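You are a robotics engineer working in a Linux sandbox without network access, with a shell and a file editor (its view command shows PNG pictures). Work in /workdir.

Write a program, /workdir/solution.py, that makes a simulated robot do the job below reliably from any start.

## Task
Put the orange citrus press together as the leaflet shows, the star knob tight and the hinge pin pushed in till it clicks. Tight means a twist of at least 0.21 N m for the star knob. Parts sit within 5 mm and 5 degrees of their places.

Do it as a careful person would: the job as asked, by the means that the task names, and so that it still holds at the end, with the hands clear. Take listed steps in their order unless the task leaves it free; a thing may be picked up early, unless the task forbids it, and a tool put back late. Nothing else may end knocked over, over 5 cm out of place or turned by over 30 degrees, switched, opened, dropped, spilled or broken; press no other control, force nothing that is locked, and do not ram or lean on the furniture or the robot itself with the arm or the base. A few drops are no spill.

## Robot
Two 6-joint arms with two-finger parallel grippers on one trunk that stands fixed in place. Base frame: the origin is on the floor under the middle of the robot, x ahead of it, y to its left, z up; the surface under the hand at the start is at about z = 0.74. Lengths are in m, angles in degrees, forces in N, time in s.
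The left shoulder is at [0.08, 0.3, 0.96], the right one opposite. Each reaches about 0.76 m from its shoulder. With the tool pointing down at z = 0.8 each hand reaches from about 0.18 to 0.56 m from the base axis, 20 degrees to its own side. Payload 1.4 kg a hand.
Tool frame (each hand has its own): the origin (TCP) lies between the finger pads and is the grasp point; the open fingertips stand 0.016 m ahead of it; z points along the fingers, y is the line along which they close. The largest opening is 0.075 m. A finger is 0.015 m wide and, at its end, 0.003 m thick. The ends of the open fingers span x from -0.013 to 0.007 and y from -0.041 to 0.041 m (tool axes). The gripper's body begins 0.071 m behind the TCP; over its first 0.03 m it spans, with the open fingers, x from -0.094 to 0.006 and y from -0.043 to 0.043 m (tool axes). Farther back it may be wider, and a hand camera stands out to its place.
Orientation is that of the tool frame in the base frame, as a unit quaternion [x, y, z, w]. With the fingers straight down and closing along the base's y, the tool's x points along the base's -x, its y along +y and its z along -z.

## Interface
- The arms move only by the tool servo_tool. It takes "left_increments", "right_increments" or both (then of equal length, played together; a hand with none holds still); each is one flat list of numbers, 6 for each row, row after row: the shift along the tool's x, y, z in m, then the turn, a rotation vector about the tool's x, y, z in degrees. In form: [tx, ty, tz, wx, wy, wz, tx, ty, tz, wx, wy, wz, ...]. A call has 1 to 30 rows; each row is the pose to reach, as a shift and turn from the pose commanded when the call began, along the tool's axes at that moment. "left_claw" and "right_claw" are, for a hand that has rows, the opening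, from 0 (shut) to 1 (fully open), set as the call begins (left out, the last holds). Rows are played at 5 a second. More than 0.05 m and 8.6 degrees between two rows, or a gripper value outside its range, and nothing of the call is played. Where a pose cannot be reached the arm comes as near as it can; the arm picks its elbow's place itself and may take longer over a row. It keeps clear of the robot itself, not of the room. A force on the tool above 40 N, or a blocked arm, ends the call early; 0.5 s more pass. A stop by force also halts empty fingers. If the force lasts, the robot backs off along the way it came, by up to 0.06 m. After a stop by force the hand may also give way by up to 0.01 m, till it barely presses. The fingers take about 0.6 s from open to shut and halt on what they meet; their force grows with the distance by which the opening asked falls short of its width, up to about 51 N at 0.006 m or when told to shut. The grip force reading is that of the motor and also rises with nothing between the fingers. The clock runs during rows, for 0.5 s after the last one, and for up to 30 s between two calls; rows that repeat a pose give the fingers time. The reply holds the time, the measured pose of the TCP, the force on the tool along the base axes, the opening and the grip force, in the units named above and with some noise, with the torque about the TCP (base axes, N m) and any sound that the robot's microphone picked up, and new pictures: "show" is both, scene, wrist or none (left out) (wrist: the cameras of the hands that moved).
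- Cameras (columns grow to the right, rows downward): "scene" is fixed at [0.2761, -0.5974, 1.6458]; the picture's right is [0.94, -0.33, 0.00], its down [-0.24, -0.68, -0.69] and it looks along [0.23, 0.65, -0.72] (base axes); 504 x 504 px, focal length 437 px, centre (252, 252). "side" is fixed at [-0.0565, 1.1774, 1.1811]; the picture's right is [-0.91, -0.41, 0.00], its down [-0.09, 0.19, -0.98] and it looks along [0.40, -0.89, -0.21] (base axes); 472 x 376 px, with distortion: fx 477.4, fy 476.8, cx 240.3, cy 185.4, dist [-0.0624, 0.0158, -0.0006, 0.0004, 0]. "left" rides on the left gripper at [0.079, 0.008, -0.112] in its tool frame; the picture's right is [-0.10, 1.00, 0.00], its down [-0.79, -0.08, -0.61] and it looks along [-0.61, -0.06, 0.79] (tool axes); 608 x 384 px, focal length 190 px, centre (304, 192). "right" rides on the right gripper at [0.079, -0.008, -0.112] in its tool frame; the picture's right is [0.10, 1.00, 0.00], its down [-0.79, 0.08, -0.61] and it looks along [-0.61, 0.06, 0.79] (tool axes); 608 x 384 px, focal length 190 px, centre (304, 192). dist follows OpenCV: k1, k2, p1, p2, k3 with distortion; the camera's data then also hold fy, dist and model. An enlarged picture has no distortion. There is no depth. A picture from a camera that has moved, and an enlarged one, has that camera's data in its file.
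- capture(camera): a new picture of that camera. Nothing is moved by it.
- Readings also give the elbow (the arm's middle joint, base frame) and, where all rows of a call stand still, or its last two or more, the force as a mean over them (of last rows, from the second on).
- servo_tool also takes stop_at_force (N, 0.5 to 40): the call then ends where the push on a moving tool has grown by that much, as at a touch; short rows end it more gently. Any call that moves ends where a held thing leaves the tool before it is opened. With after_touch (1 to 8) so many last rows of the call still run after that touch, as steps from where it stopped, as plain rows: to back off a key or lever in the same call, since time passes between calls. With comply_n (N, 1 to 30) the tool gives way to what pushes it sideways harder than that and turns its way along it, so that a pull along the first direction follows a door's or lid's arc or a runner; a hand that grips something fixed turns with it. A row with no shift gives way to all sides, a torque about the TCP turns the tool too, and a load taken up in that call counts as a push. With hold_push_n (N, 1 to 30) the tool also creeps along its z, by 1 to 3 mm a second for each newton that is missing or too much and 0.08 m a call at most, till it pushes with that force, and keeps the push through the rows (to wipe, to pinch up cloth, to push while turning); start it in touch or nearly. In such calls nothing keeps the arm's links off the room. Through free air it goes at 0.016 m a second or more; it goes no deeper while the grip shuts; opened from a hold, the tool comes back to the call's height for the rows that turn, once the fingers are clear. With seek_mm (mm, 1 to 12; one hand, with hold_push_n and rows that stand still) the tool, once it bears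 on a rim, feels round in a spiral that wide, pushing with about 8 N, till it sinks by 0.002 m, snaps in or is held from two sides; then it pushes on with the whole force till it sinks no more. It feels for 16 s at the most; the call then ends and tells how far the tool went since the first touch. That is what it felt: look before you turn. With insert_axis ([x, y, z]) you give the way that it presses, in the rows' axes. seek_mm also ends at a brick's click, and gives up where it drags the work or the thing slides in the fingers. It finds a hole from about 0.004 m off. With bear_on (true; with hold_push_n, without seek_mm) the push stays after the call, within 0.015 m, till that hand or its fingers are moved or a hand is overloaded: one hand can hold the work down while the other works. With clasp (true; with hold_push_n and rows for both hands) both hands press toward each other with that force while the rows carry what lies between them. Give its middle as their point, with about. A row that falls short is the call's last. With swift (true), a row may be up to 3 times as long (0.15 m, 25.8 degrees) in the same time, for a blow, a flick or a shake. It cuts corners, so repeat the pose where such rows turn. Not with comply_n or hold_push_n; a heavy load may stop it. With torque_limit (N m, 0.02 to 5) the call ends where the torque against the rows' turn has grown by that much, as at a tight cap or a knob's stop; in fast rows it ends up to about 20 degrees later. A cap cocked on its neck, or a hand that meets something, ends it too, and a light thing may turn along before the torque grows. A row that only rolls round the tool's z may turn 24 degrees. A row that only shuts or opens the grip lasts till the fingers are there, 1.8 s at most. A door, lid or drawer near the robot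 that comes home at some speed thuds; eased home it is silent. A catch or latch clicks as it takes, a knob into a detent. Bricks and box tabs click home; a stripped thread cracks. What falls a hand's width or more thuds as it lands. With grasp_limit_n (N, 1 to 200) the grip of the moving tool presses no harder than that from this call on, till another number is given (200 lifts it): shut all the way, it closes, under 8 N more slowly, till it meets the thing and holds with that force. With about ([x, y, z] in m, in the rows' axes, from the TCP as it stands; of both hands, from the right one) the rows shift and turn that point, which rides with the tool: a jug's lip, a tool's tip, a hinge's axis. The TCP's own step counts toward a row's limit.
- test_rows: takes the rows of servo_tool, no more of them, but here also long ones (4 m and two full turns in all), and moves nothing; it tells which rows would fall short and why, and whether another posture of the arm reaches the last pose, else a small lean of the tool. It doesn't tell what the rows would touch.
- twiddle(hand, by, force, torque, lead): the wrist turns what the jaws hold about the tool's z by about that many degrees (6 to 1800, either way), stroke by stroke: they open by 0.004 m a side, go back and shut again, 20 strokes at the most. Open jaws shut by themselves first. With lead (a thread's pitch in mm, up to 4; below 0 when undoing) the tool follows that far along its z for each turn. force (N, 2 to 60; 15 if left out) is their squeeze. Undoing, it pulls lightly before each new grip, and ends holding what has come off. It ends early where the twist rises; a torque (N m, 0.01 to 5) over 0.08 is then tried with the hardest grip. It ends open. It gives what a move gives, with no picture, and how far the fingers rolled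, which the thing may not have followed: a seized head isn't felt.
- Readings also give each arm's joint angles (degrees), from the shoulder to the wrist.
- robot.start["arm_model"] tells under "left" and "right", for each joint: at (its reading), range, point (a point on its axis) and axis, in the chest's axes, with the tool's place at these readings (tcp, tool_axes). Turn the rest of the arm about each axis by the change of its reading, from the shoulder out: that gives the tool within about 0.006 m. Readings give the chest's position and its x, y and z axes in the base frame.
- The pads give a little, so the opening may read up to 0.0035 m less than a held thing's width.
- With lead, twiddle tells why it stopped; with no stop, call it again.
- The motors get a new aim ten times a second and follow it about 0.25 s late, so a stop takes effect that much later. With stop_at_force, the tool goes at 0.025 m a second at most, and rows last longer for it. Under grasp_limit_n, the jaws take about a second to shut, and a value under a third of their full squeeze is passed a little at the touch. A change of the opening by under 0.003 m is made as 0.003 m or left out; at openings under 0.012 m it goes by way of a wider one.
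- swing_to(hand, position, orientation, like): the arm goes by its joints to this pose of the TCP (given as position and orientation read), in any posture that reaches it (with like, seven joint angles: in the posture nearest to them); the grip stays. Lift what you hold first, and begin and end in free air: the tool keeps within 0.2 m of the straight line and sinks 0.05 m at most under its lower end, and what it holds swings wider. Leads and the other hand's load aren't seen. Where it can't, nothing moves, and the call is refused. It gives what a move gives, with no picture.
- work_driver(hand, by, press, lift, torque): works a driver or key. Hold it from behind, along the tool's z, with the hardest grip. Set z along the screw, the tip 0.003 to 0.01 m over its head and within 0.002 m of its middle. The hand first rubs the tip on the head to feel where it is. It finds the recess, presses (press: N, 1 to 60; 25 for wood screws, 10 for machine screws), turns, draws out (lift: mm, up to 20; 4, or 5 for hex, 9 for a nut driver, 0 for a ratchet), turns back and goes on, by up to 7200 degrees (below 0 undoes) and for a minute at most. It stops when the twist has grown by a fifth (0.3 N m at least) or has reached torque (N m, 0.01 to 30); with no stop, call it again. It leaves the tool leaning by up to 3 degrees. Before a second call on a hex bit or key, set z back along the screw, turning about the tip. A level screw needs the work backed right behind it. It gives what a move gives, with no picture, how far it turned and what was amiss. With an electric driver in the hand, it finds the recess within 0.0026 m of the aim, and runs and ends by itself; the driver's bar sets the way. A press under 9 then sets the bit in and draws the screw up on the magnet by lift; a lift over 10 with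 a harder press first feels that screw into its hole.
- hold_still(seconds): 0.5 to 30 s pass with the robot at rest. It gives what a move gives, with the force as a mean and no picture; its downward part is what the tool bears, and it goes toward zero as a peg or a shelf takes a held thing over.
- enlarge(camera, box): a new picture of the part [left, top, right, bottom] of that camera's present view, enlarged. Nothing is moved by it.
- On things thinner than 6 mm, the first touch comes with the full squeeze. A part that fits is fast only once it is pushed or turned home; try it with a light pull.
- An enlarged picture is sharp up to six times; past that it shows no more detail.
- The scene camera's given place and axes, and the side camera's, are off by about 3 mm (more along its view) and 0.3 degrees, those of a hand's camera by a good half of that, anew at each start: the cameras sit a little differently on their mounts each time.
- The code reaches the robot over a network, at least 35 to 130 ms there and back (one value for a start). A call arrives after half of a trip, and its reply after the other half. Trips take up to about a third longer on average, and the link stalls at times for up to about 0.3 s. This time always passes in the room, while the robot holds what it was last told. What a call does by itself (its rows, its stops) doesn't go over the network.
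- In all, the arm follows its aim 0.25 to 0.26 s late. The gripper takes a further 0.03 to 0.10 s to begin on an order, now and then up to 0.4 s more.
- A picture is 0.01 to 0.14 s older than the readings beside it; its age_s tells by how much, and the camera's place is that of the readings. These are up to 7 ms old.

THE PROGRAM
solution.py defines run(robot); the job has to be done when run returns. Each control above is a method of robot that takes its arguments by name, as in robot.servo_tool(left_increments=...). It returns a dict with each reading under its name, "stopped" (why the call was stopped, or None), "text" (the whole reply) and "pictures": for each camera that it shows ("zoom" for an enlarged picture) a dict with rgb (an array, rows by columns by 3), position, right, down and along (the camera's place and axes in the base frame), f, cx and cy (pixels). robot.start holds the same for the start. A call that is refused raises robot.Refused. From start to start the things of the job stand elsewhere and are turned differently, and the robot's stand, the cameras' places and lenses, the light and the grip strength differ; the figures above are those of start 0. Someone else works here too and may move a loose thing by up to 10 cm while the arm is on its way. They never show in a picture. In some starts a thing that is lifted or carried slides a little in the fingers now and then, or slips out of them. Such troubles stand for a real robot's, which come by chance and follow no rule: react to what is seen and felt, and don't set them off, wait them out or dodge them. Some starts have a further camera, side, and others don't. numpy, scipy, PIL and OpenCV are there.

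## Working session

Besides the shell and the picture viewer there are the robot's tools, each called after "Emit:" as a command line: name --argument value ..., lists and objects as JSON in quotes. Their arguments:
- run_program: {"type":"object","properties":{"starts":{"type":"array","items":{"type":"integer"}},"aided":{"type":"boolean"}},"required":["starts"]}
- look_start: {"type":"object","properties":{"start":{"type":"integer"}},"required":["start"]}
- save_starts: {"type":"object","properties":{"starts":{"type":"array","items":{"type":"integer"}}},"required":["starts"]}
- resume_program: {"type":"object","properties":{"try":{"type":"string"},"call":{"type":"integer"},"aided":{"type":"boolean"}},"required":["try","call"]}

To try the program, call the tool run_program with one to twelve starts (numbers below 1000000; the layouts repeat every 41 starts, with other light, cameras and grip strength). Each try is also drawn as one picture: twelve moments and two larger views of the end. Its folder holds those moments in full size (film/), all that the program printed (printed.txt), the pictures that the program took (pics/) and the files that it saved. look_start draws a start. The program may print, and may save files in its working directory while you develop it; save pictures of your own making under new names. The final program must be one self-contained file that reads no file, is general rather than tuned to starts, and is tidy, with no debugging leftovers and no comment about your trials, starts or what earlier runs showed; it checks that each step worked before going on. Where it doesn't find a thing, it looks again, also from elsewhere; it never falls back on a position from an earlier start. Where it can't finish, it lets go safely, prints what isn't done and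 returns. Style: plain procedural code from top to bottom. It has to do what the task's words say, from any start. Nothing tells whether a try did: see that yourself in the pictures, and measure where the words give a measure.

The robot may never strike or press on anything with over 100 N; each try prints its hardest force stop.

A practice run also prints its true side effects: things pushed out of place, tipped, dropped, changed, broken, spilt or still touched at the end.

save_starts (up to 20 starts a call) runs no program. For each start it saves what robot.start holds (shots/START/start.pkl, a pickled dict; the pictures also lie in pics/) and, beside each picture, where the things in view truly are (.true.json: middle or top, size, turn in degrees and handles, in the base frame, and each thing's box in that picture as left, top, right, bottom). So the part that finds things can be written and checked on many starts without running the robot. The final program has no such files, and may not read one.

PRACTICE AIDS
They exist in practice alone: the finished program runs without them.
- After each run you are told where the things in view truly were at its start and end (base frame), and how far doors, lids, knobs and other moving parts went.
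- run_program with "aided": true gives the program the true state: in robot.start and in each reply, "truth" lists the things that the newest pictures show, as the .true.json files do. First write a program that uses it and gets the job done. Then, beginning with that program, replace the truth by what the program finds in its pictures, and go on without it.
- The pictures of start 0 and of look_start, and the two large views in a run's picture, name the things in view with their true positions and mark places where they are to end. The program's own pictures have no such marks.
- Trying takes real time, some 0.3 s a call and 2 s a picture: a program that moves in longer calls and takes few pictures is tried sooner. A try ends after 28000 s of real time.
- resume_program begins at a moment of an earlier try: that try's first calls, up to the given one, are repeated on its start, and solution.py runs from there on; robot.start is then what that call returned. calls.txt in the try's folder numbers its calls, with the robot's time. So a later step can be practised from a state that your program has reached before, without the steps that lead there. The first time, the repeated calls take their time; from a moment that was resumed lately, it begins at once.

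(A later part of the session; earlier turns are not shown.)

```bash
cd /workdir; cat src/a_base.py src/d_parts.py
```

```text
"""Puts the citrus press together: ring arm, funnel, reamer cone, fork head, star knob, lever and hinge pin.

The parts are found by fitting models of them to the pictures. The stand is slid to where the arms can work above it.
Each part is then taken, put down for another grasp if need be, and steered into its fit by the hand's camera.
"""
import numpy as np
import cv2
from scipy.spatial import cKDTree
from scipy.spatial.transform import Rotation


# ---------------------------------------------------------------- poses

UP = np.array([0.0, 0.0, 1.0])


def rot(axis, degrees):
    """Rotation matrix about 'x', 'y', 'z' or a vector."""
    if isinstance(axis, str):
        axis = np.eye(3)['xyz'.index(axis)]
    return cv2.Rodrigues(unit(axis) * np.radians(degrees))[0]


def unit(v):
    v = np.asarray(v, float)
    return v / np.maximum(np.linalg.norm(v, axis=-1, keepdims=True), 1e-12)


def pose(R=None, p=(0, 0, 0)):
    T = np.eye(4)
    if R is not None:
        T[:3, :3] = R
    T[:3, 3] = p
    return T


def shift(x=0.0, y=0.0, z=0.0):
    return pose(None, (x, y, z))


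def turn(axis, degrees):
    return pose(rot(axis, degrees))


def inv(T):
    return pose(T[:3, :3].T, -T[:3, :3].T @ T[:3, 3])


def apply(T, points):
    return np.asarray(points, float) @ T[:3, :3].T + T[:3, 3]


def carried(poses, points):
    """Points as each of many poses carries them."""
    return points @ poses[:, :3, :3].transpose(0, 2, 1) + poses[:, None, :3, 3]


def moved(poses, by):
    poses = np.array(poses)
    poses[..., :3, 3] += by
    return poses


def rotvec(R):
    """Rotation vector in degrees."""
    return Rotation.from_matrix(R[:3, :3]).as_rotvec(degrees=True)


def from_rotvec(w):
    return cv2.Rodrigues(np.radians(np.asarray(w, float)))[0]


def gap(A, B):
    """Distance (m) and angle (degrees) between two poses."""
    return np.linalg.norm(A[:3, 3] - B[:3, 3]), np.linalg.norm(rotvec(A[:3, :3].T @ B[:3, :3]))


def blend(A, B, s):
    R = A[:3, :3] @ from_rotvec(s * rotvec(A[:3, :3].T @ B[:3, :3]))
    return pose(R, A[:3, 3] + s * (B[:3, 3] - A[:3, 3]))


def yaw_of(T):
    return np.degrees(np.arctan2(T[1, 0], T[0, 0]))


def tilt_of(T):
    return np.degrees(np.arccos(np.clip(T[2, 2], -1, 1)))


def wrap(degrees, period=360.0):
    return (degrees + period / 2) % period - period / 2


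# ---------------------------------------------------------------- the arms

SHOULDER = {'left': np.array([0.06, 0.3, 0.96]), 'right': np.array([0.06, -0.3, 0.96])}
UPPER_ARM, FOREARM, WRIST_LINK, SHOULDER_OUT, ELBOW_BEND = 0.264, 0.2522, 0.074, 0.02, 13.75
WRIST_TO_TCP = np.array([0.044, 0.0, 0.1665])
JOINT_LOW = np.array([-148.0, -88, 14, -88, -88, -118])
JOINT_HIGH = np.array([148.0, 118, 175, 88, 88, 118])


def arm_pose(hand, q):
    """Tool pose for joints (azimuth, shoulder, elbow, pitch, side swing, roll)."""
    a2, a3, pitch = np.radians([q[1], q[1] + q[2] - ELBOW_BEND, q[1] + q[2] + q[3]])
    r = SHOULDER_OUT + UPPER_ARM * np.sin(a2) + FOREARM * np.sin(a3) + WRIST_LINK * np.sin(pitch)
    h = UPPER_ARM * np.cos(a2) + FOREARM * np.cos(a3) + WRIST_LINK * np.cos(pitch)
    R = rot('z', q[0]) @ rot('y', np.degrees(pitch)) @ rot('x', q[4]) @ rot('z', q[5])
    return pose(R, SHOULDER[hand] + rot('z', q[0]) @ [r, 0, h] + R @ WRIST_TO_TCP)


def arm_joints(hand, T):
    """Joints for one or many tool poses, and the room (degrees) to the nearest limit."""
    R, p = T[..., :3, :3], T[..., :3, 3]
    w = p - R @ WRIST_TO_TCP - SHOULDER[hand]
    az = np.arctan2(w[..., 1], w[..., 0])
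    c, s = np.cos(az)[..., None], np.sin(az)[..., None]
    row0, row1 = c * R[..., 0, :] + s * R[..., 1, :], c * R[..., 1, :] - s * R[..., 0, :]
    swing = -np.arcsin(np.clip(row1[..., 2], -1, 1))
    pitch = np.arctan2(row0[..., 2], R[..., 2, 2]) % (2 * np.pi)
    roll = np.arctan2(row1[..., 0], row1[..., 1])
    r = np.hypot(w[..., 0], w[..., 1]) - SHOULDER_OUT - WRIST_LINK * np.sin(pitch)
    h = w[..., 2] - WRIST_LINK * np.cos(pitch)
    cos_bend = (r * r + h * h - UPPER_ARM ** 2 - FOREARM ** 2) / (2 * UPPER_ARM * FOREARM)
    bend = np.arccos(np.clip(cos_bend, -1, 1))
    a2 = np.arctan2(r, h) - np.arctan2(FOREARM * np.sin(bend), UPPER_ARM + FOREARM * np.cos(bend))
    a3 = bend + np.radians(ELBOW_BEND)
    q = np.degrees(np.stack([az, a2, a3, pitch - a2 - a3, swing, roll], -1))
    return q, joint_room(q) - 100 * np.maximum(cos_bend - 1, 0)


def joint_room(q):
    """Degrees to the nearest joint limit; a nearly straight elbow counts as one."""
    return np.minimum(np.minimum(q - JOINT_LOW, JOINT_HIGH - q).min(-1), 0.5 * (q[..., 2] - JOINT_LOW[2]) - 5)


# ---------------------------------------------------------------- the parts (outlines in mm)

ALONG_X, ALONG_Y = turn('y', 90), turn('x', -90)


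def fork_ear(y0, y1):
    a = np.radians(np.linspace(-90, 90, 11))
    outer = np.vstack([[15, 11], np.stack([30 + 10.4 * np.cos(a), 21.3 + 10.4 * np.sin(a)], 1), [15, 31.6], [15, 21.3]])
    a = np.concatenate([[-2.4], a, [2.4, np.pi]])
    inner = np.stack([30 + 4.2 * np.cos(a), 21.3 + 4.2 * np.sin(a)], 1)
    return loft([np.stack([o[:, 0], np.full(len(o), y), o[:, 1]], 1)
                 for o, y in ((outer, y0), (outer, y1), (inner, y1), (inner, y0))], ORANGE, hollow=True)


def stand_foot(inset, z):
    return oblong(-33 + inset, 148.7 - inset, 57.9 - inset, z, 39.6 - inset, 6)


def stud_hole(z):
    return circle(4.6, z, 16) @ rot('z', -11.25)


FOOT = [loft([stand_foot(2.5, 3), stand_foot(0, 5.5), stand_foot(0, 12.6), stand_foot(1.3, 15.6), stand_foot(4.3, 17)],
             ORANGE, sharp=60),
        lathe([(36.2, 17), (36.2, 17.5)], BLACK, x=85),
        loft([square(23.7, 17, 5, 3), square(17, 30, 4, 3), square(16.8, 46, 3, 3)], ORANGE)]
MESH = {
    'stand base': mesh(*FOOT),
    'stand': mesh(
        *FOOT,
        loft([square(9.8, 46), square(9.8, 196.6), square(8.2, 200)], STEEL, sharp=20),
        loft([square(16, 105.7, 1.5), square(16, 112, 1.5)], STEEL),
        lathe([(3.7, 200), (3.7, 218), (2.2, 220)], STEEL, n=12, sharp=60)),
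    'ring': mesh(
        loft([square(16.5, 0, 4, 3), square(16.5, 36, 4, 3), square(10.2, 36, 0.01, 3), square(10.2, 0, 0.01, 3)],
             ORANGE, hollow=True),
        lathe([(49.2, 0), (49.2, 11.6), (41.1, 11.6), (41.1, 0)], ORANGE, hollow=True, n=48, x=85),
        slab([(15.5, 0.6), (37.3, 0.6), (37.3, 10.1), (15.5, 30.2)], -6.8, 6.8, ORANGE)),
    'funnel': mesh(
        lathe([(15.6, 0), (15.6, 8), (39.5, 20.5), (39.5, 32.5), (47, 32.5), (47, 50), (45, 50), (45, 35), (37.7, 35),
               (37.7, 23), (14.1, 9), (14.1, 0)], STEEL, hollow=True, n=40)),
    'cone': mesh(
        lathe([(43, 1.7), (43, 2)], STEEL, n=48),
        lathe([(24.6, 2), (24.2, 13.5), (20.6, 21.5), (15.3, 29.5), (6.9, 36.5), (1, 41)], STEEL, n=24, sharp=100),
        *[loft([oblong(28.3, 39, 1.2, 1.9), oblong(28.3, 39, 1.2, 2.02)], BLACK, place=turn('z', 15 * k))
          for k in range(24)]),
    'head': mesh(
        loft([square(16.1, 0.4, 2.6, 3), square(16.1, 28.3, 2.6, 3)], ORANGE),
        loft([square(16.3, 28.3, 0.4, 3), square(16.3, 35.6, 0.4, 3), stud_hole(35.6), stud_hole(28.3)],
             ORANGE, hollow=True),
        fork_ear(6.6, 14.5), fork_ear(-14.5, -6.6),
        loft([oblong(15, 39, 14.5, 0.4), oblong(15, 39, 14.5, 9.5)], ORANGE)),
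    'knob': mesh(
        loft([lobed(r, 3.1, 6, z, 36) for r, z in ((15.45, 10.2), (15.85, 10.6), (15.85, 20.4), (13.3, 23))], BLACK),
        lathe([(9.8, 0), (9.8, 10.2)], BLACK, n=20)),
    'lever': mesh(
        lathe([(10.4, -6), (10.4, 6), (4.1, 6), (4.1, -6)], ORANGE, hollow=True, place=ALONG_Y, n=20),
        loft([oblong(5.5, 132.5, 5.6, -6.9), oblong(5.5, 132.5, 5.6, 7.1)], ORANGE),
        lathe([(9.3, 131.4), (10.4, 132.5), (11.1, 187.2), (7.6, 190.8)], BLACK, place=ALONG_X, n=16, sharp=60),
        lathe([(37.5, -62), (35.6, -52), (32.5, -42), (27.4, -32), (17.7, -22), (5.2, -15.8), (5.2, -6.9)], STEEL,
              n=24, x=55)),
    'pin': mesh(
        loft([circle(10.1, -21.5, 6), circle(11.1, -20.5, 6), circle(11.1, -1, 6), circle(10.1, 0, 6)], BLACK,
             place=ALONG_X @ turn('z', 30)),
        lathe([(3.6, 0), (3.6, 30), (1.3, 36.8)], STEEL, place=ALONG_X, n=12, sharp=60)),
    'board': mesh(loft([oblong(-150, 150, 180, 0), oblong(-150, 150, 180, 9)], GREY)),
}
PARTS = ('stand', 'ring', 'funnel', 'cone', 'head', 'knob', 'lever', 'pin')
TITLE = dict(stand='stand', ring='ring arm', funnel='funnel', cone='reamer cone', head='fork head', knob='star knob',
             lever='lever', pin='hinge pin', board='board')
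SURFACE = {name: cloud(MESH[name], 0.003) for name in PARTS}
MESH = {name: dict(m, shell=cloud(m, spacing), skin=cloud(m, spacing, corners=False))
        for name, m in MESH.items() for spacing in [0.012 if np.ptp(m['V']) > 0.07 else 0.007]}
TABLE, BOARD_TOP = 0.74, 0.749

# The turns that leave a part looking the same.
SYMMETRY = {name: np.eye(4)[None] for name in MESH}
SYMMETRY.update({name: np.array([turn(axis, 360 * k / n) for k in range(n)])
                 for name, axis, n in (('funnel', 'z', 24), ('cone', 'z', 24), ('knob', 'z', 6), ('pin', 'x', 6))})

# Where each part belongs in the stand's frame, and the part that it goes onto.
PLACE = dict(stand=np.eye(4), ring=shift(0, 0, 0.112), funnel=shift(0.085, 0, 0.091), cone=shift(0.085, 0, 0.126),
             head=shift(0, 0, 0.172), knob=shift(0, 0, 0.208), lever=shift(0.03, 0, 0.1933),
             pin=shift(0.03, -0.0146, 0.1933) @ turn('z', 90))
MATE = dict(ring='stand', funnel='ring', cone='funnel', head='stand', knob='stand', lever='head', pin='head')

# How far from its place a part's straight way in begins, and how far from it the close fit begins.
ENTRY = dict(ring=0.113, funnel=0.04, cone=0.022, head=0.053, knob=0.017, lever=0.043, pin=0.042)
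MOUTH = dict(ring=0.088, funnel=0.012, cone=0.014, head=0.028, knob=0.012, lever=0.021, pin=0.037)
# How far from their places the knob and the pin stop when they are merely put in, and the knob's twist in N m.
LOOSE = dict(knob=0.008, pin=0.016)
TIGHT = 0.45
HOME_SPAN = 0.0507

# How a part can lie, turned from upright about its x and then its y: the usual ways, some of them partly on the
# board's edge, and the ways in which it may land after a fall.
RESTS = dict({name: [(0, 0)] for name in MESH}, funnel=[(0, 0), (0, 41), (0, 22)],
             knob=[(0, 0), (0, 90), (180, 0), (0, 62)], lever=[(0, 0), (0, 34), (0, 11), (14, 32), (-14, 32)])
FALLEN = dict(ring=[(180, 11.6)], funnel=[(180, 0)], cone=[(0, 132)], head=[(90, 0), (-90, 0), (0, -90), (180, 0)],
              knob=[(90, 0), (65, 0)], lever=[(112, 0), (-112, 0)], pin=[(0, 14), (0, -90)])
# The ways in which a part can be put down for another grasp.
STEADY = dict(ring=[(0, 0), (180, 11.6)], funnel=[(0, 0), (0, 41)], cone=[(0, 0)], head=[(0, 0), (90, 0), (-90, 0)],
              knob=[(0, 0), (90, 0), (0, 90)], lever=[(0, 0)], pin=[(0, 0)])


def rest_pose(name, rest):
    """A part lying in that way, with its middle over the origin and its lowest point at z = 0."""
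    T = turn('y', rest[1]) @ turn('x', rest[0])
    V = apply(T, MESH[name]['V'])
    middle = (V.min(0) + V.max(0)) / 2
    return shift(-middle[0], -middle[1], 0 if rest == (0, 0) and name in ('stand', 'cone') else -V[:, 2].min()) @ T


# ---------------------------------------------------------------- the gripper (mm, tool frame)

# Along a finger: z, the x of its sloping back, and its thickness. Its front is at x = 7.
FINGER = np.array([(16, -13, 3), (-8, -35, 9), (-28, -55, 19), (-42, -75, 25), (-62, -94, 25)], float)
PALM = -47


def finger(side, width, grow=0.0):
    half = 500 * width
    rings = [np.array([(x, side * y, z + (grow if z > 0 else 0)) for x, y in (
        (7 + grow, half - grow), (back - grow, half - grow), (back - grow, half + thick + grow),
        (7 + grow, half + thick + grow))]) for z, back, thick in FINGER]
    return loft(rings, HIDING)


def gripper_body():
    return [loft([oblong(-95, 7, 44, PALM), oblong(-95, 7, 44, -82)], HIDING),
            lathe([(33, -82), (33, -190)], HIDING, n=8, x=-44)]


def gripper_mesh(width):
    return mesh(finger(1, width, 0.7), finger(-1, width, 0.7), *gripper_body())


def gripper_points():
    """Points on the shut gripper, the side to which each moves as it opens, and the margin that each wants."""
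    fine, coarse = cloud(mesh(finger(1, 0)), 0.004), cloud(mesh(finger(1, 0)), 0.014)
    one = np.vstack([fine[fine[:, 2] > 0.002], coarse[coarse[:, 2] < 0]])
    body = cloud(mesh(gripper_body()[0], loft([oblong(68, 99, 20, -102), oblong(68, 99, 20, -136)], HIDING),
                      loft([oblong(-10, 68, 6, -114), oblong(-10, 68, 6, -126)], HIDING)), 0.022)
    points = np.vstack([one, one * [1, -1, 1], body])
    side = np.repeat([1, -1, 0], [len(one), len(one), len(body)])
    return points, side, np.interp(points[:, 2], [-0.11, -0.08, -0.02, 0.002], [0.012, 0.003, 0.0015, 0])


SLAB_FRONT, SLAB_MIDDLE, SLAB_HALF = 0.165, 0.82, 0.037  # The slab that bears the arms.
SLAB = mesh(loft([oblong(0, 1000 * SLAB_FRONT, 450, 1000 * (SLAB_MIDDLE + z)) for z in (-SLAB_HALF, SLAB_HALF)],
                 HIDING))
GRIPPER = gripper_points()
GRIPPER_TIPS = np.array([(7, 0, 16), (-13, 0, 16), (-75, 0, -42), (-44, 44, -47), (-44, -44, -47),
                         (99, 0, -102)]) / 1000
```

```bash
cd /workdir; cat src/e_world.py src/g_search.py
```

```text
# ---------------------------------------------------------------- what is believed, and how firmly
# One Kalman filter holds the arms' joint errors, what else sets each hand off its reading, the cameras' mounts
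# and the parts. Each pose is kept in the frame of what carries it: the room (None), a hand or the stand.

HANDS = ('left', 'right')
UNKNOWNS = [hand + what for hand in HANDS for what in (' joints', '', ' camera')] + ['scene camera', 'board', *PARTS]
SLOT = {name: slice(6 * k, 6 * k + 6) for k, name in enumerate(UNKNOWNS)}
world = {}


class Trouble(Exception):
    """Something went otherwise than planned; the step is to be begun again."""


def spread(metres, degrees):
    return np.diag(np.concatenate([np.broadcast_to(metres, 3), np.radians(np.broadcast_to(degrees, 3))]) ** 2)


def in_axes_of(T, covariance):
    R = np.kron(np.eye(2), T[:3, :3])
    return R.T @ covariance @ R


FLEX = spread(0.0014, 0.3)


def believe(name, value, covariance, on=None):
    P = world['P']
    P[SLOT[name]], P[:, SLOT[name]] = 0, 0
    P[SLOT[name], SLOT[name]] = covariance
    world['value'][name], world['on'][name] = value, on


def believe_in_press(name, T, covariance):
    believe(name, inv(where('stand')) @ T, covariance, 'stand')


def doubt(name, covariance):
    world['P'][SLOT[name], SLOT[name]] += covariance


def forget(name):
    world['value'].pop(name, None)
    world['on'].pop(name, None)


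def known(name):
    return name in world['value'] and (world['on'][name] != 'stand' or known('stand'))


def in_press(name):
    return name == 'stand' or world['on'].get(name) == 'stand'


def loose_parts():
    return [name for name in PARTS[1:] if known(name) and world['on'][name] is None]


def where(name, value=None):
    """The pose of a hand, camera or part in the base frame."""
    value = value or world['value']
    if name is None:
        return np.eye(4)
    if name in HANDS:
        return arm_pose(name, world['joints'][name] + np.degrees(value[name + ' joints'])) @ value[name]
    return where(world['on'][name], value) @ value[name]


def bearers(name):
    if name is None:
        return []
    return [name, name + ' joints'] if name in HANDS else [name] + bearers(world['on'][name])


def changed(name, value, x):
    return value + x if name.endswith('joints') else nudge(value, x)


def relation(frame, name):
    """The pose of a thing in a frame, and how it changes with each unknown."""
    T = inv(where(frame)) @ where(name)
    H = np.zeros((6, len(world['P'])))
    for key in set(bearers(frame)) ^ set(bearers(name)):
        for k, x in enumerate(1e-4 * np.eye(6)):
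            value = {**world['value'], key: changed(key, world['value'][key], x)}
            H[:, SLOT[key].start + k] = offset_of(T, inv(where(frame, value)) @ where(name, value)) / 1e-4
    return T, H


def absorb(H, S, offset, information):
    """Takes in that a relation, expected with covariance S, turned out to lie at this offset."""
    gain = np.linalg.solve(S, H @ world['P']).T
    x = gain @ offset
    P = world['P'] - gain @ (S - np.linalg.inv(np.linalg.inv(S) + information)) @ gain.T
    world['P'] = (P + P.T) / 2
    for name, value in world['value'].items():
        world['value'][name] = changed(name, value, x[SLOT[name]])


def insist(name, point, height, within):
    """Takes in that a point of a part is at this height."""
    T, H = relation(None, name)
    S = H @ world['P'] @ H.T
    g = np.concatenate([T[2, :3], np.cross(point, T[2, :3])])
    absorb(H, S, S @ g * (height - apply(T, point)[2]) / (g @ S @ g + within ** 2), np.outer(g, g) / within ** 2)


def relabel(name, turned):
    """Describes a part by another of the poses that look the same."""
    R = np.kron(np.eye(2), turned[:3, :3])
    world['value'][name] = world['value'][name] @ turned
    world['P'][SLOT[name]] = R.T @ world['P'][SLOT[name]]
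    world['P'][:, SLOT[name]] = world['P'][:, SLOT[name]] @ R


def note_reading(hand, reading):
    """Takes in where a hand reads. The farther its arm went, the less is known of its flex."""
    q = arm_joints(hand, reading)[0]
    went = np.linalg.norm(q - world['joints'].get(hand, q))
    world['reading'][hand], world['joints'][hand] = reading, q
    if went > 0.3:
        kept = np.exp(-went / 150)
        world['value'][hand] = blend(np.eye(4), world['value'][hand], kept)
        world['P'][SLOT[hand]] *= kept
        world['P'][:, SLOT[hand]] *= kept
        doubt(hand, (1 - kept ** 2) * FLEX)


def note(reply):
    world['reply'] = reply
    for hand in HANDS:
        R = Rotation.from_quat(reply[hand + '_orientation']).as_matrix()
        note_reading(hand, pose(R, reply[hand + '_position']))
    return reply


def reading_for(hand, T):
    """The reading at which the hand truly is at T."""
    q = arm_joints(hand, T @ inv(world['value'][hand]))[0]
    return arm_pose(hand, q - np.degrees(world['value'][hand + ' joints']))


def opening(hand):
    return world['reply'][hand + '_gripper_width']


def place_of(name):
    """Where a part belongs now, in the base frame."""
    return where(MATE[name]) @ inv(PLACE[MATE[name]]) @ PLACE[name]


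def way_out(name):
    return -where('head')[:3, 1] if name == 'pin' else where('stand')[:3, 2]


def held_by(hand):
    return next((name for name in PARTS if world['on'].get(name) == hand), None)


def begin(robot):
    world.clear()
    world.update(robot=robot, P=np.zeros((6 * len(UNKNOWNS),) * 2), value={}, on={}, reading={}, joints={}, lens={},
                 aim={}, heard=0, fast=set(), drags=0, troubles=0, troubled=False, tried=[], empty=[],
                 far=AREA[1, 0])
    note(robot.start)
    world['aim'].update(world['reading'])
    for camera in ('scene',) + HANDS:
        view = as_view(robot.start['pictures'][camera])
        world['lens'][camera] = {key: view[key] for key in ('f', 'centre', 'size')}
        if camera == 'scene':
            believe('scene camera', view['camera'], spread((0.002, 0.002, 0.005), 0.25))
        else:
            believe(camera + ' joints', np.zeros(6), np.eye(6) * np.radians(1.3) ** 2)
            believe(camera, np.eye(4), FLEX)
            world['lens'][camera]['mount'] = mount = inv(world['reading'][camera]) @ view['camera']
            believe(camera + ' camera', mount, spread(0.0011, 0.13), camera)


# ---------------------------------------------------------------- searching

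PLAN_PIXEL = 0.0014
AREA = np.array([(0.15, -0.52), (0.76, 0.46)])
TEMPLATES = {}


def plan_view(views, area):
    """Pictures from one camera, joined and redrawn as if it looked straight down on the table."""
    eye = where(views[0]['frame'])
    size = np.ceil((area[1] - area[0])[::-1] / PLAN_PIXEL).astype(int)
    plan = dict(camera=pose(np.array([[0, -1, 0], [-1, 0, 0], [0, 0, -1.0]]), eye[:3, 3]), size=size,
                f=(eye[2, 3] - BOARD_TOP) / PLAN_PIXEL, centre=(area[1] - eye[:2, 3])[::-1] / PLAN_PIXEL)
    u, v = np.meshgrid(np.arange(size[0]), np.arange(size[1]))
    P = apply(inv(eye), np.stack([area[1, 0] - PLAN_PIXEL * v, area[1, 1] - PLAN_PIXEL * u, BOARD_TOP + 0 * u], -1))
    total, weight = np.zeros((*u.shape, 3), np.float32), np.zeros(u.shape, np.float32)
    for view in views:
        uv = project(view, P).astype(np.float32)
        inside = np.clip(np.minimum(uv, view['size'] - 1 - uv).min(-1), 0, 15) * (P[..., 2] > 0.02)
        blur = max(0.3, 0.3 * PLAN_PIXEL * view['f'] / np.median(P[..., 2].clip(0.1)))
        total += inside[..., None] * cv2.remap(cv2.GaussianBlur(view['rgb'], (0, 0), blur), uv, None, cv2.INTER_CUBIC)
        weight += inside
    plan['seen'] = weight > 0
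    rgb = total / np.maximum(weight, 1e-3)[..., None]
    rgb[~plan['seen']] = np.median(rgb[plan['seen']], 0) if plan['seen'].any() else 0
    plan.update(rgb=rgb, layers=layers_of(rgb, 0.6), area=area)
    plan['lens'], plan['maps'] = resampled(plan, 1, 150)
    return plan


def template_from(name, rest, azimuth, elevation):
    """The template of a part that lies in a given way, for a direction of view."""
    key = name, rest, round(azimuth / 15) % 24, round(elevation / 12)
    if key not in TEMPLATES:
        eye = turn('z', 15 * key[2]) @ turn('y', -90 - 12 * key[3]) @ shift(0, 0, -0.7)
        m = MESH.get(name + ' base', MESH[name])
        TEMPLATES[key] = template(dict(f=1000, centre=np.zeros(2)), m, inv(eye) @ rest_pose(name, rest), clip=False)
    return TEMPLATES[key]


def candidates(plan, name, rests, count):
    """The poses on the table at which a part's templates match a plan view best."""
    eye, to_camera = plan['camera'][:3, 3], inv(plan['camera'])
    tile = min(0.14 * (eye[2] - TABLE), 0.11)
    radius = np.ptp(MESH[name]['V'], axis=0)[:2].max() / 2
    colour = dict(knob=BLACK, pin=BLACK, funnel=STEEL, cone=STEEL, board=GREY).get(name, ORANGE)
    hint = cv2.blur(plan['maps'][24 + colour, 150:-150, 150:-150] * plan['seen'], (6, 6)) > 170
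    near_hint = cv2.distanceTransform(np.uint8(~hint), cv2.DIST_L2, 3) * PLAN_PIXEL
    found = []
    for rest in rests:
        lie = rest_pose(name, rest)
        height = min(apply(lie, MESH[name]['V'])[:, 2].max(), 0.07) / 2 * (name != 'stand')
        period = 360 / len(SYMMETRY[name]) if rest in ((0, 0), (180, 0)) and name != 'pin' else 360
        period = 180 if name == 'board' else period
        yaws = np.arange(0, period, 15 if name == 'funnel' else 4 if name == 'cone' and period < 360 else 0.36 / radius)
        yaws -= 90 * (name == 'board')
        level = TABLE if name in ('stand', 'board') else BOARD_TOP
        turned = np.array([turn('z', yaw) @ lie for yaw in yaws])
        for x in np.arange(plan['area'][0, 0] + tile / 2, plan['area'][1, 0], tile):
            for y in np.arange(plan['area'][0, 1] + tile / 2, plan['area'][1, 1], tile):
                u, v = np.clip(project(plan, apply(to_camera, [x, y, level + height])), 0, plan['size'] - 1).astype(int)
                sight = eye - (x, y, level)
                elevation = np.degrees(np.arcsin(unit(sight)[2]))
                if near_hint[v, u] > 0.7 * (tile + radius) or elevation < 22:
                    continue
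                azimuth = np.degrees(np.arctan2(sight[1], sight[0]))
                shapes = [template_from(name, rest, azimuth - yaw, elevation) for yaw in yaws]
                poses = moved(turned, (x, y, level))
                pixel = PLAN_PIXEL * (eye[2] - level - height) / (eye[2] - BOARD_TOP)
                scores, steps = match(plan['lens'], plan['maps'], shapes, to_camera @ poses, tile / 2 / pixel, 2)
                for _ in range(count // 3):
                    k, v, u = np.unravel_index(scores.argmax(), scores.shape)
                    T = moved(poses[k], -pixel * np.array([steps[v], steps[u], 0]))
                    found.append((scores[k, v, u] - 0.02 * (rest != (0, 0)), T))
                    scores[k, max(v - 3, 0):v + 4, max(u - 3, 0):u + 4] = 0
    found.sort(key=lambda f: -f[0])
    best = []
    for score, T in found:
        if len(best) == count:
            break
        if name not in ('stand', 'board') and not over_board(middle_of(name, T)):
            T = moved(T, (TABLE - BOARD_TOP) * (T[:3, 3] - eye) / (T[2, 3] - eye[2]))
        alike = [np.linalg.norm(middle_of(name, T) - middle_of(name, B)) < 0.012
                 and min(gap(T @ turned, B)[1] for turned in SYMMETRY[name]) < 18 for B in best]
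        empty = [np.linalg.norm(middle_of(name, T) - spot) < 0.018 for part, spot in world['empty'] if part == name]
        if not any(alike + empty) and not overlaps(name, T):
            best.append(T)
    return best


def overlaps(name, T):
    """Whether a part at T would take up the room of another one."""
    if name == 'board':
        return False
    near = obstacles(name).query(apply(T, MESH[name]['shell']), distance_upper_bound=0.005)[0]
    return np.isfinite(near).mean() > 0.12


def resting(name, T, metres=0.004, degrees=5):
    """How surely a part is at T, given that it lies there."""
    if name in ('stand', 'board'):
        return in_axes_of(T, spread((metres, metres, 0.0005), (0.15, 0.15, degrees / 2)))
    feet = apply(T, MESH[name]['shell'])
    on_board = over_board(feet[feet[:, 2] < feet[:, 2].min() + 0.012], -0.005)
    level = known('board') and on_board.all() and (tilt_of(T) < 4 or tilt_of(T) > 176)
    tip = 6 if not level else 1.5
    rolled = spread(0, (0, 0, 12 * (name == 'knob')))
    return rolled + in_axes_of(T, spread((metres, metres, 0.0015 if level else 0.004), (tip, tip, degrees)))


def close_up(camera, name, views):
    """An enlarged picture of where a part is believed to be: one of these views if it will do, else a new one."""
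    for view in views:
        uv = project(view, apply(inv(where(view['frame'])), corners(name)))
        if (uv > 10).all() and (uv < view['size'] - 10).all():
            return view
    view = photograph(camera, corners(name), 0.025)
    views += [view] if view else []
    return view


def astray(name, T):
    """How far a loose part at T would be from the board and the stand, between which the parts are handled."""
    if name not in MATE or not known('board') or not known('stand'):
        return 0.0
    return np.linalg.norm(np.vstack([corners('board'), corners('stand')]) - middle_of(name, T), axis=1).min()


def find(camera, plan, name, rests, least):
    """Looks closely at the places in a plan view where a part may be, and takes the best if it is convincing."""
    views, best = [], None
    for T in candidates(plan, name, rests, 24 if name == 'knob' else 7):
        sure = best and best['worth'] > least + 0.15
        if sure and np.linalg.norm(middle_of(name, T) - middle_of(name, best['guess'])) > 0.06:
            continue
        believe(name, T, resting(name, T))
        view = close_up(camera, name, views)
        fit = best_fit(view, name) if view else None
        if fit and convincing(fit):
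            whole = outline(view, MESH[name], fit['T'], clip=False)
            seen = min(1.0, 1.5 * fit['length'] / (whole['length'] @ whole['weight']))
            unlikely = 0.004 * fit['surprise'] + 1.5 * max(astray(name, T) - 0.06, 0)
            fit.update(guess=T, worth=seen * fit['score'] * fit['colour'] - unlikely)
            best = fit if best is None or fit['worth'] > best['worth'] else best
    forget(name)
    if best and best['worth'] > least:
        believe(name, best['guess'], resting(name, best['guess']))
        learn(name, best)
        if name not in ('stand', 'board'):
            rest_on_floor(name)
    return known(name)


def rest_on_floor(name):
    P = apply(where(name), SURFACE[name])
    floor = np.where(over_board(P, -0.003), BOARD_TOP, TABLE)
    k = (P[:, 2] - floor).argmin()
    insist(name, SURFACE[name][k], floor[k], 0.002)


def middle_of(name, T):
    return apply(T, (MESH[name]['V'].min(0) + MESH[name]['V'].max(0)) / 2)
```

```bash
cd /workdir; grep -l Traceback runs/0[23]*/log.txt | tr '\n' ' '; ./mk.sh y_debug.py; df -h /workdir | tail -1
```

```text
2630 ../solution.py
/dev/vda        252G   15G   67G  18% /
```

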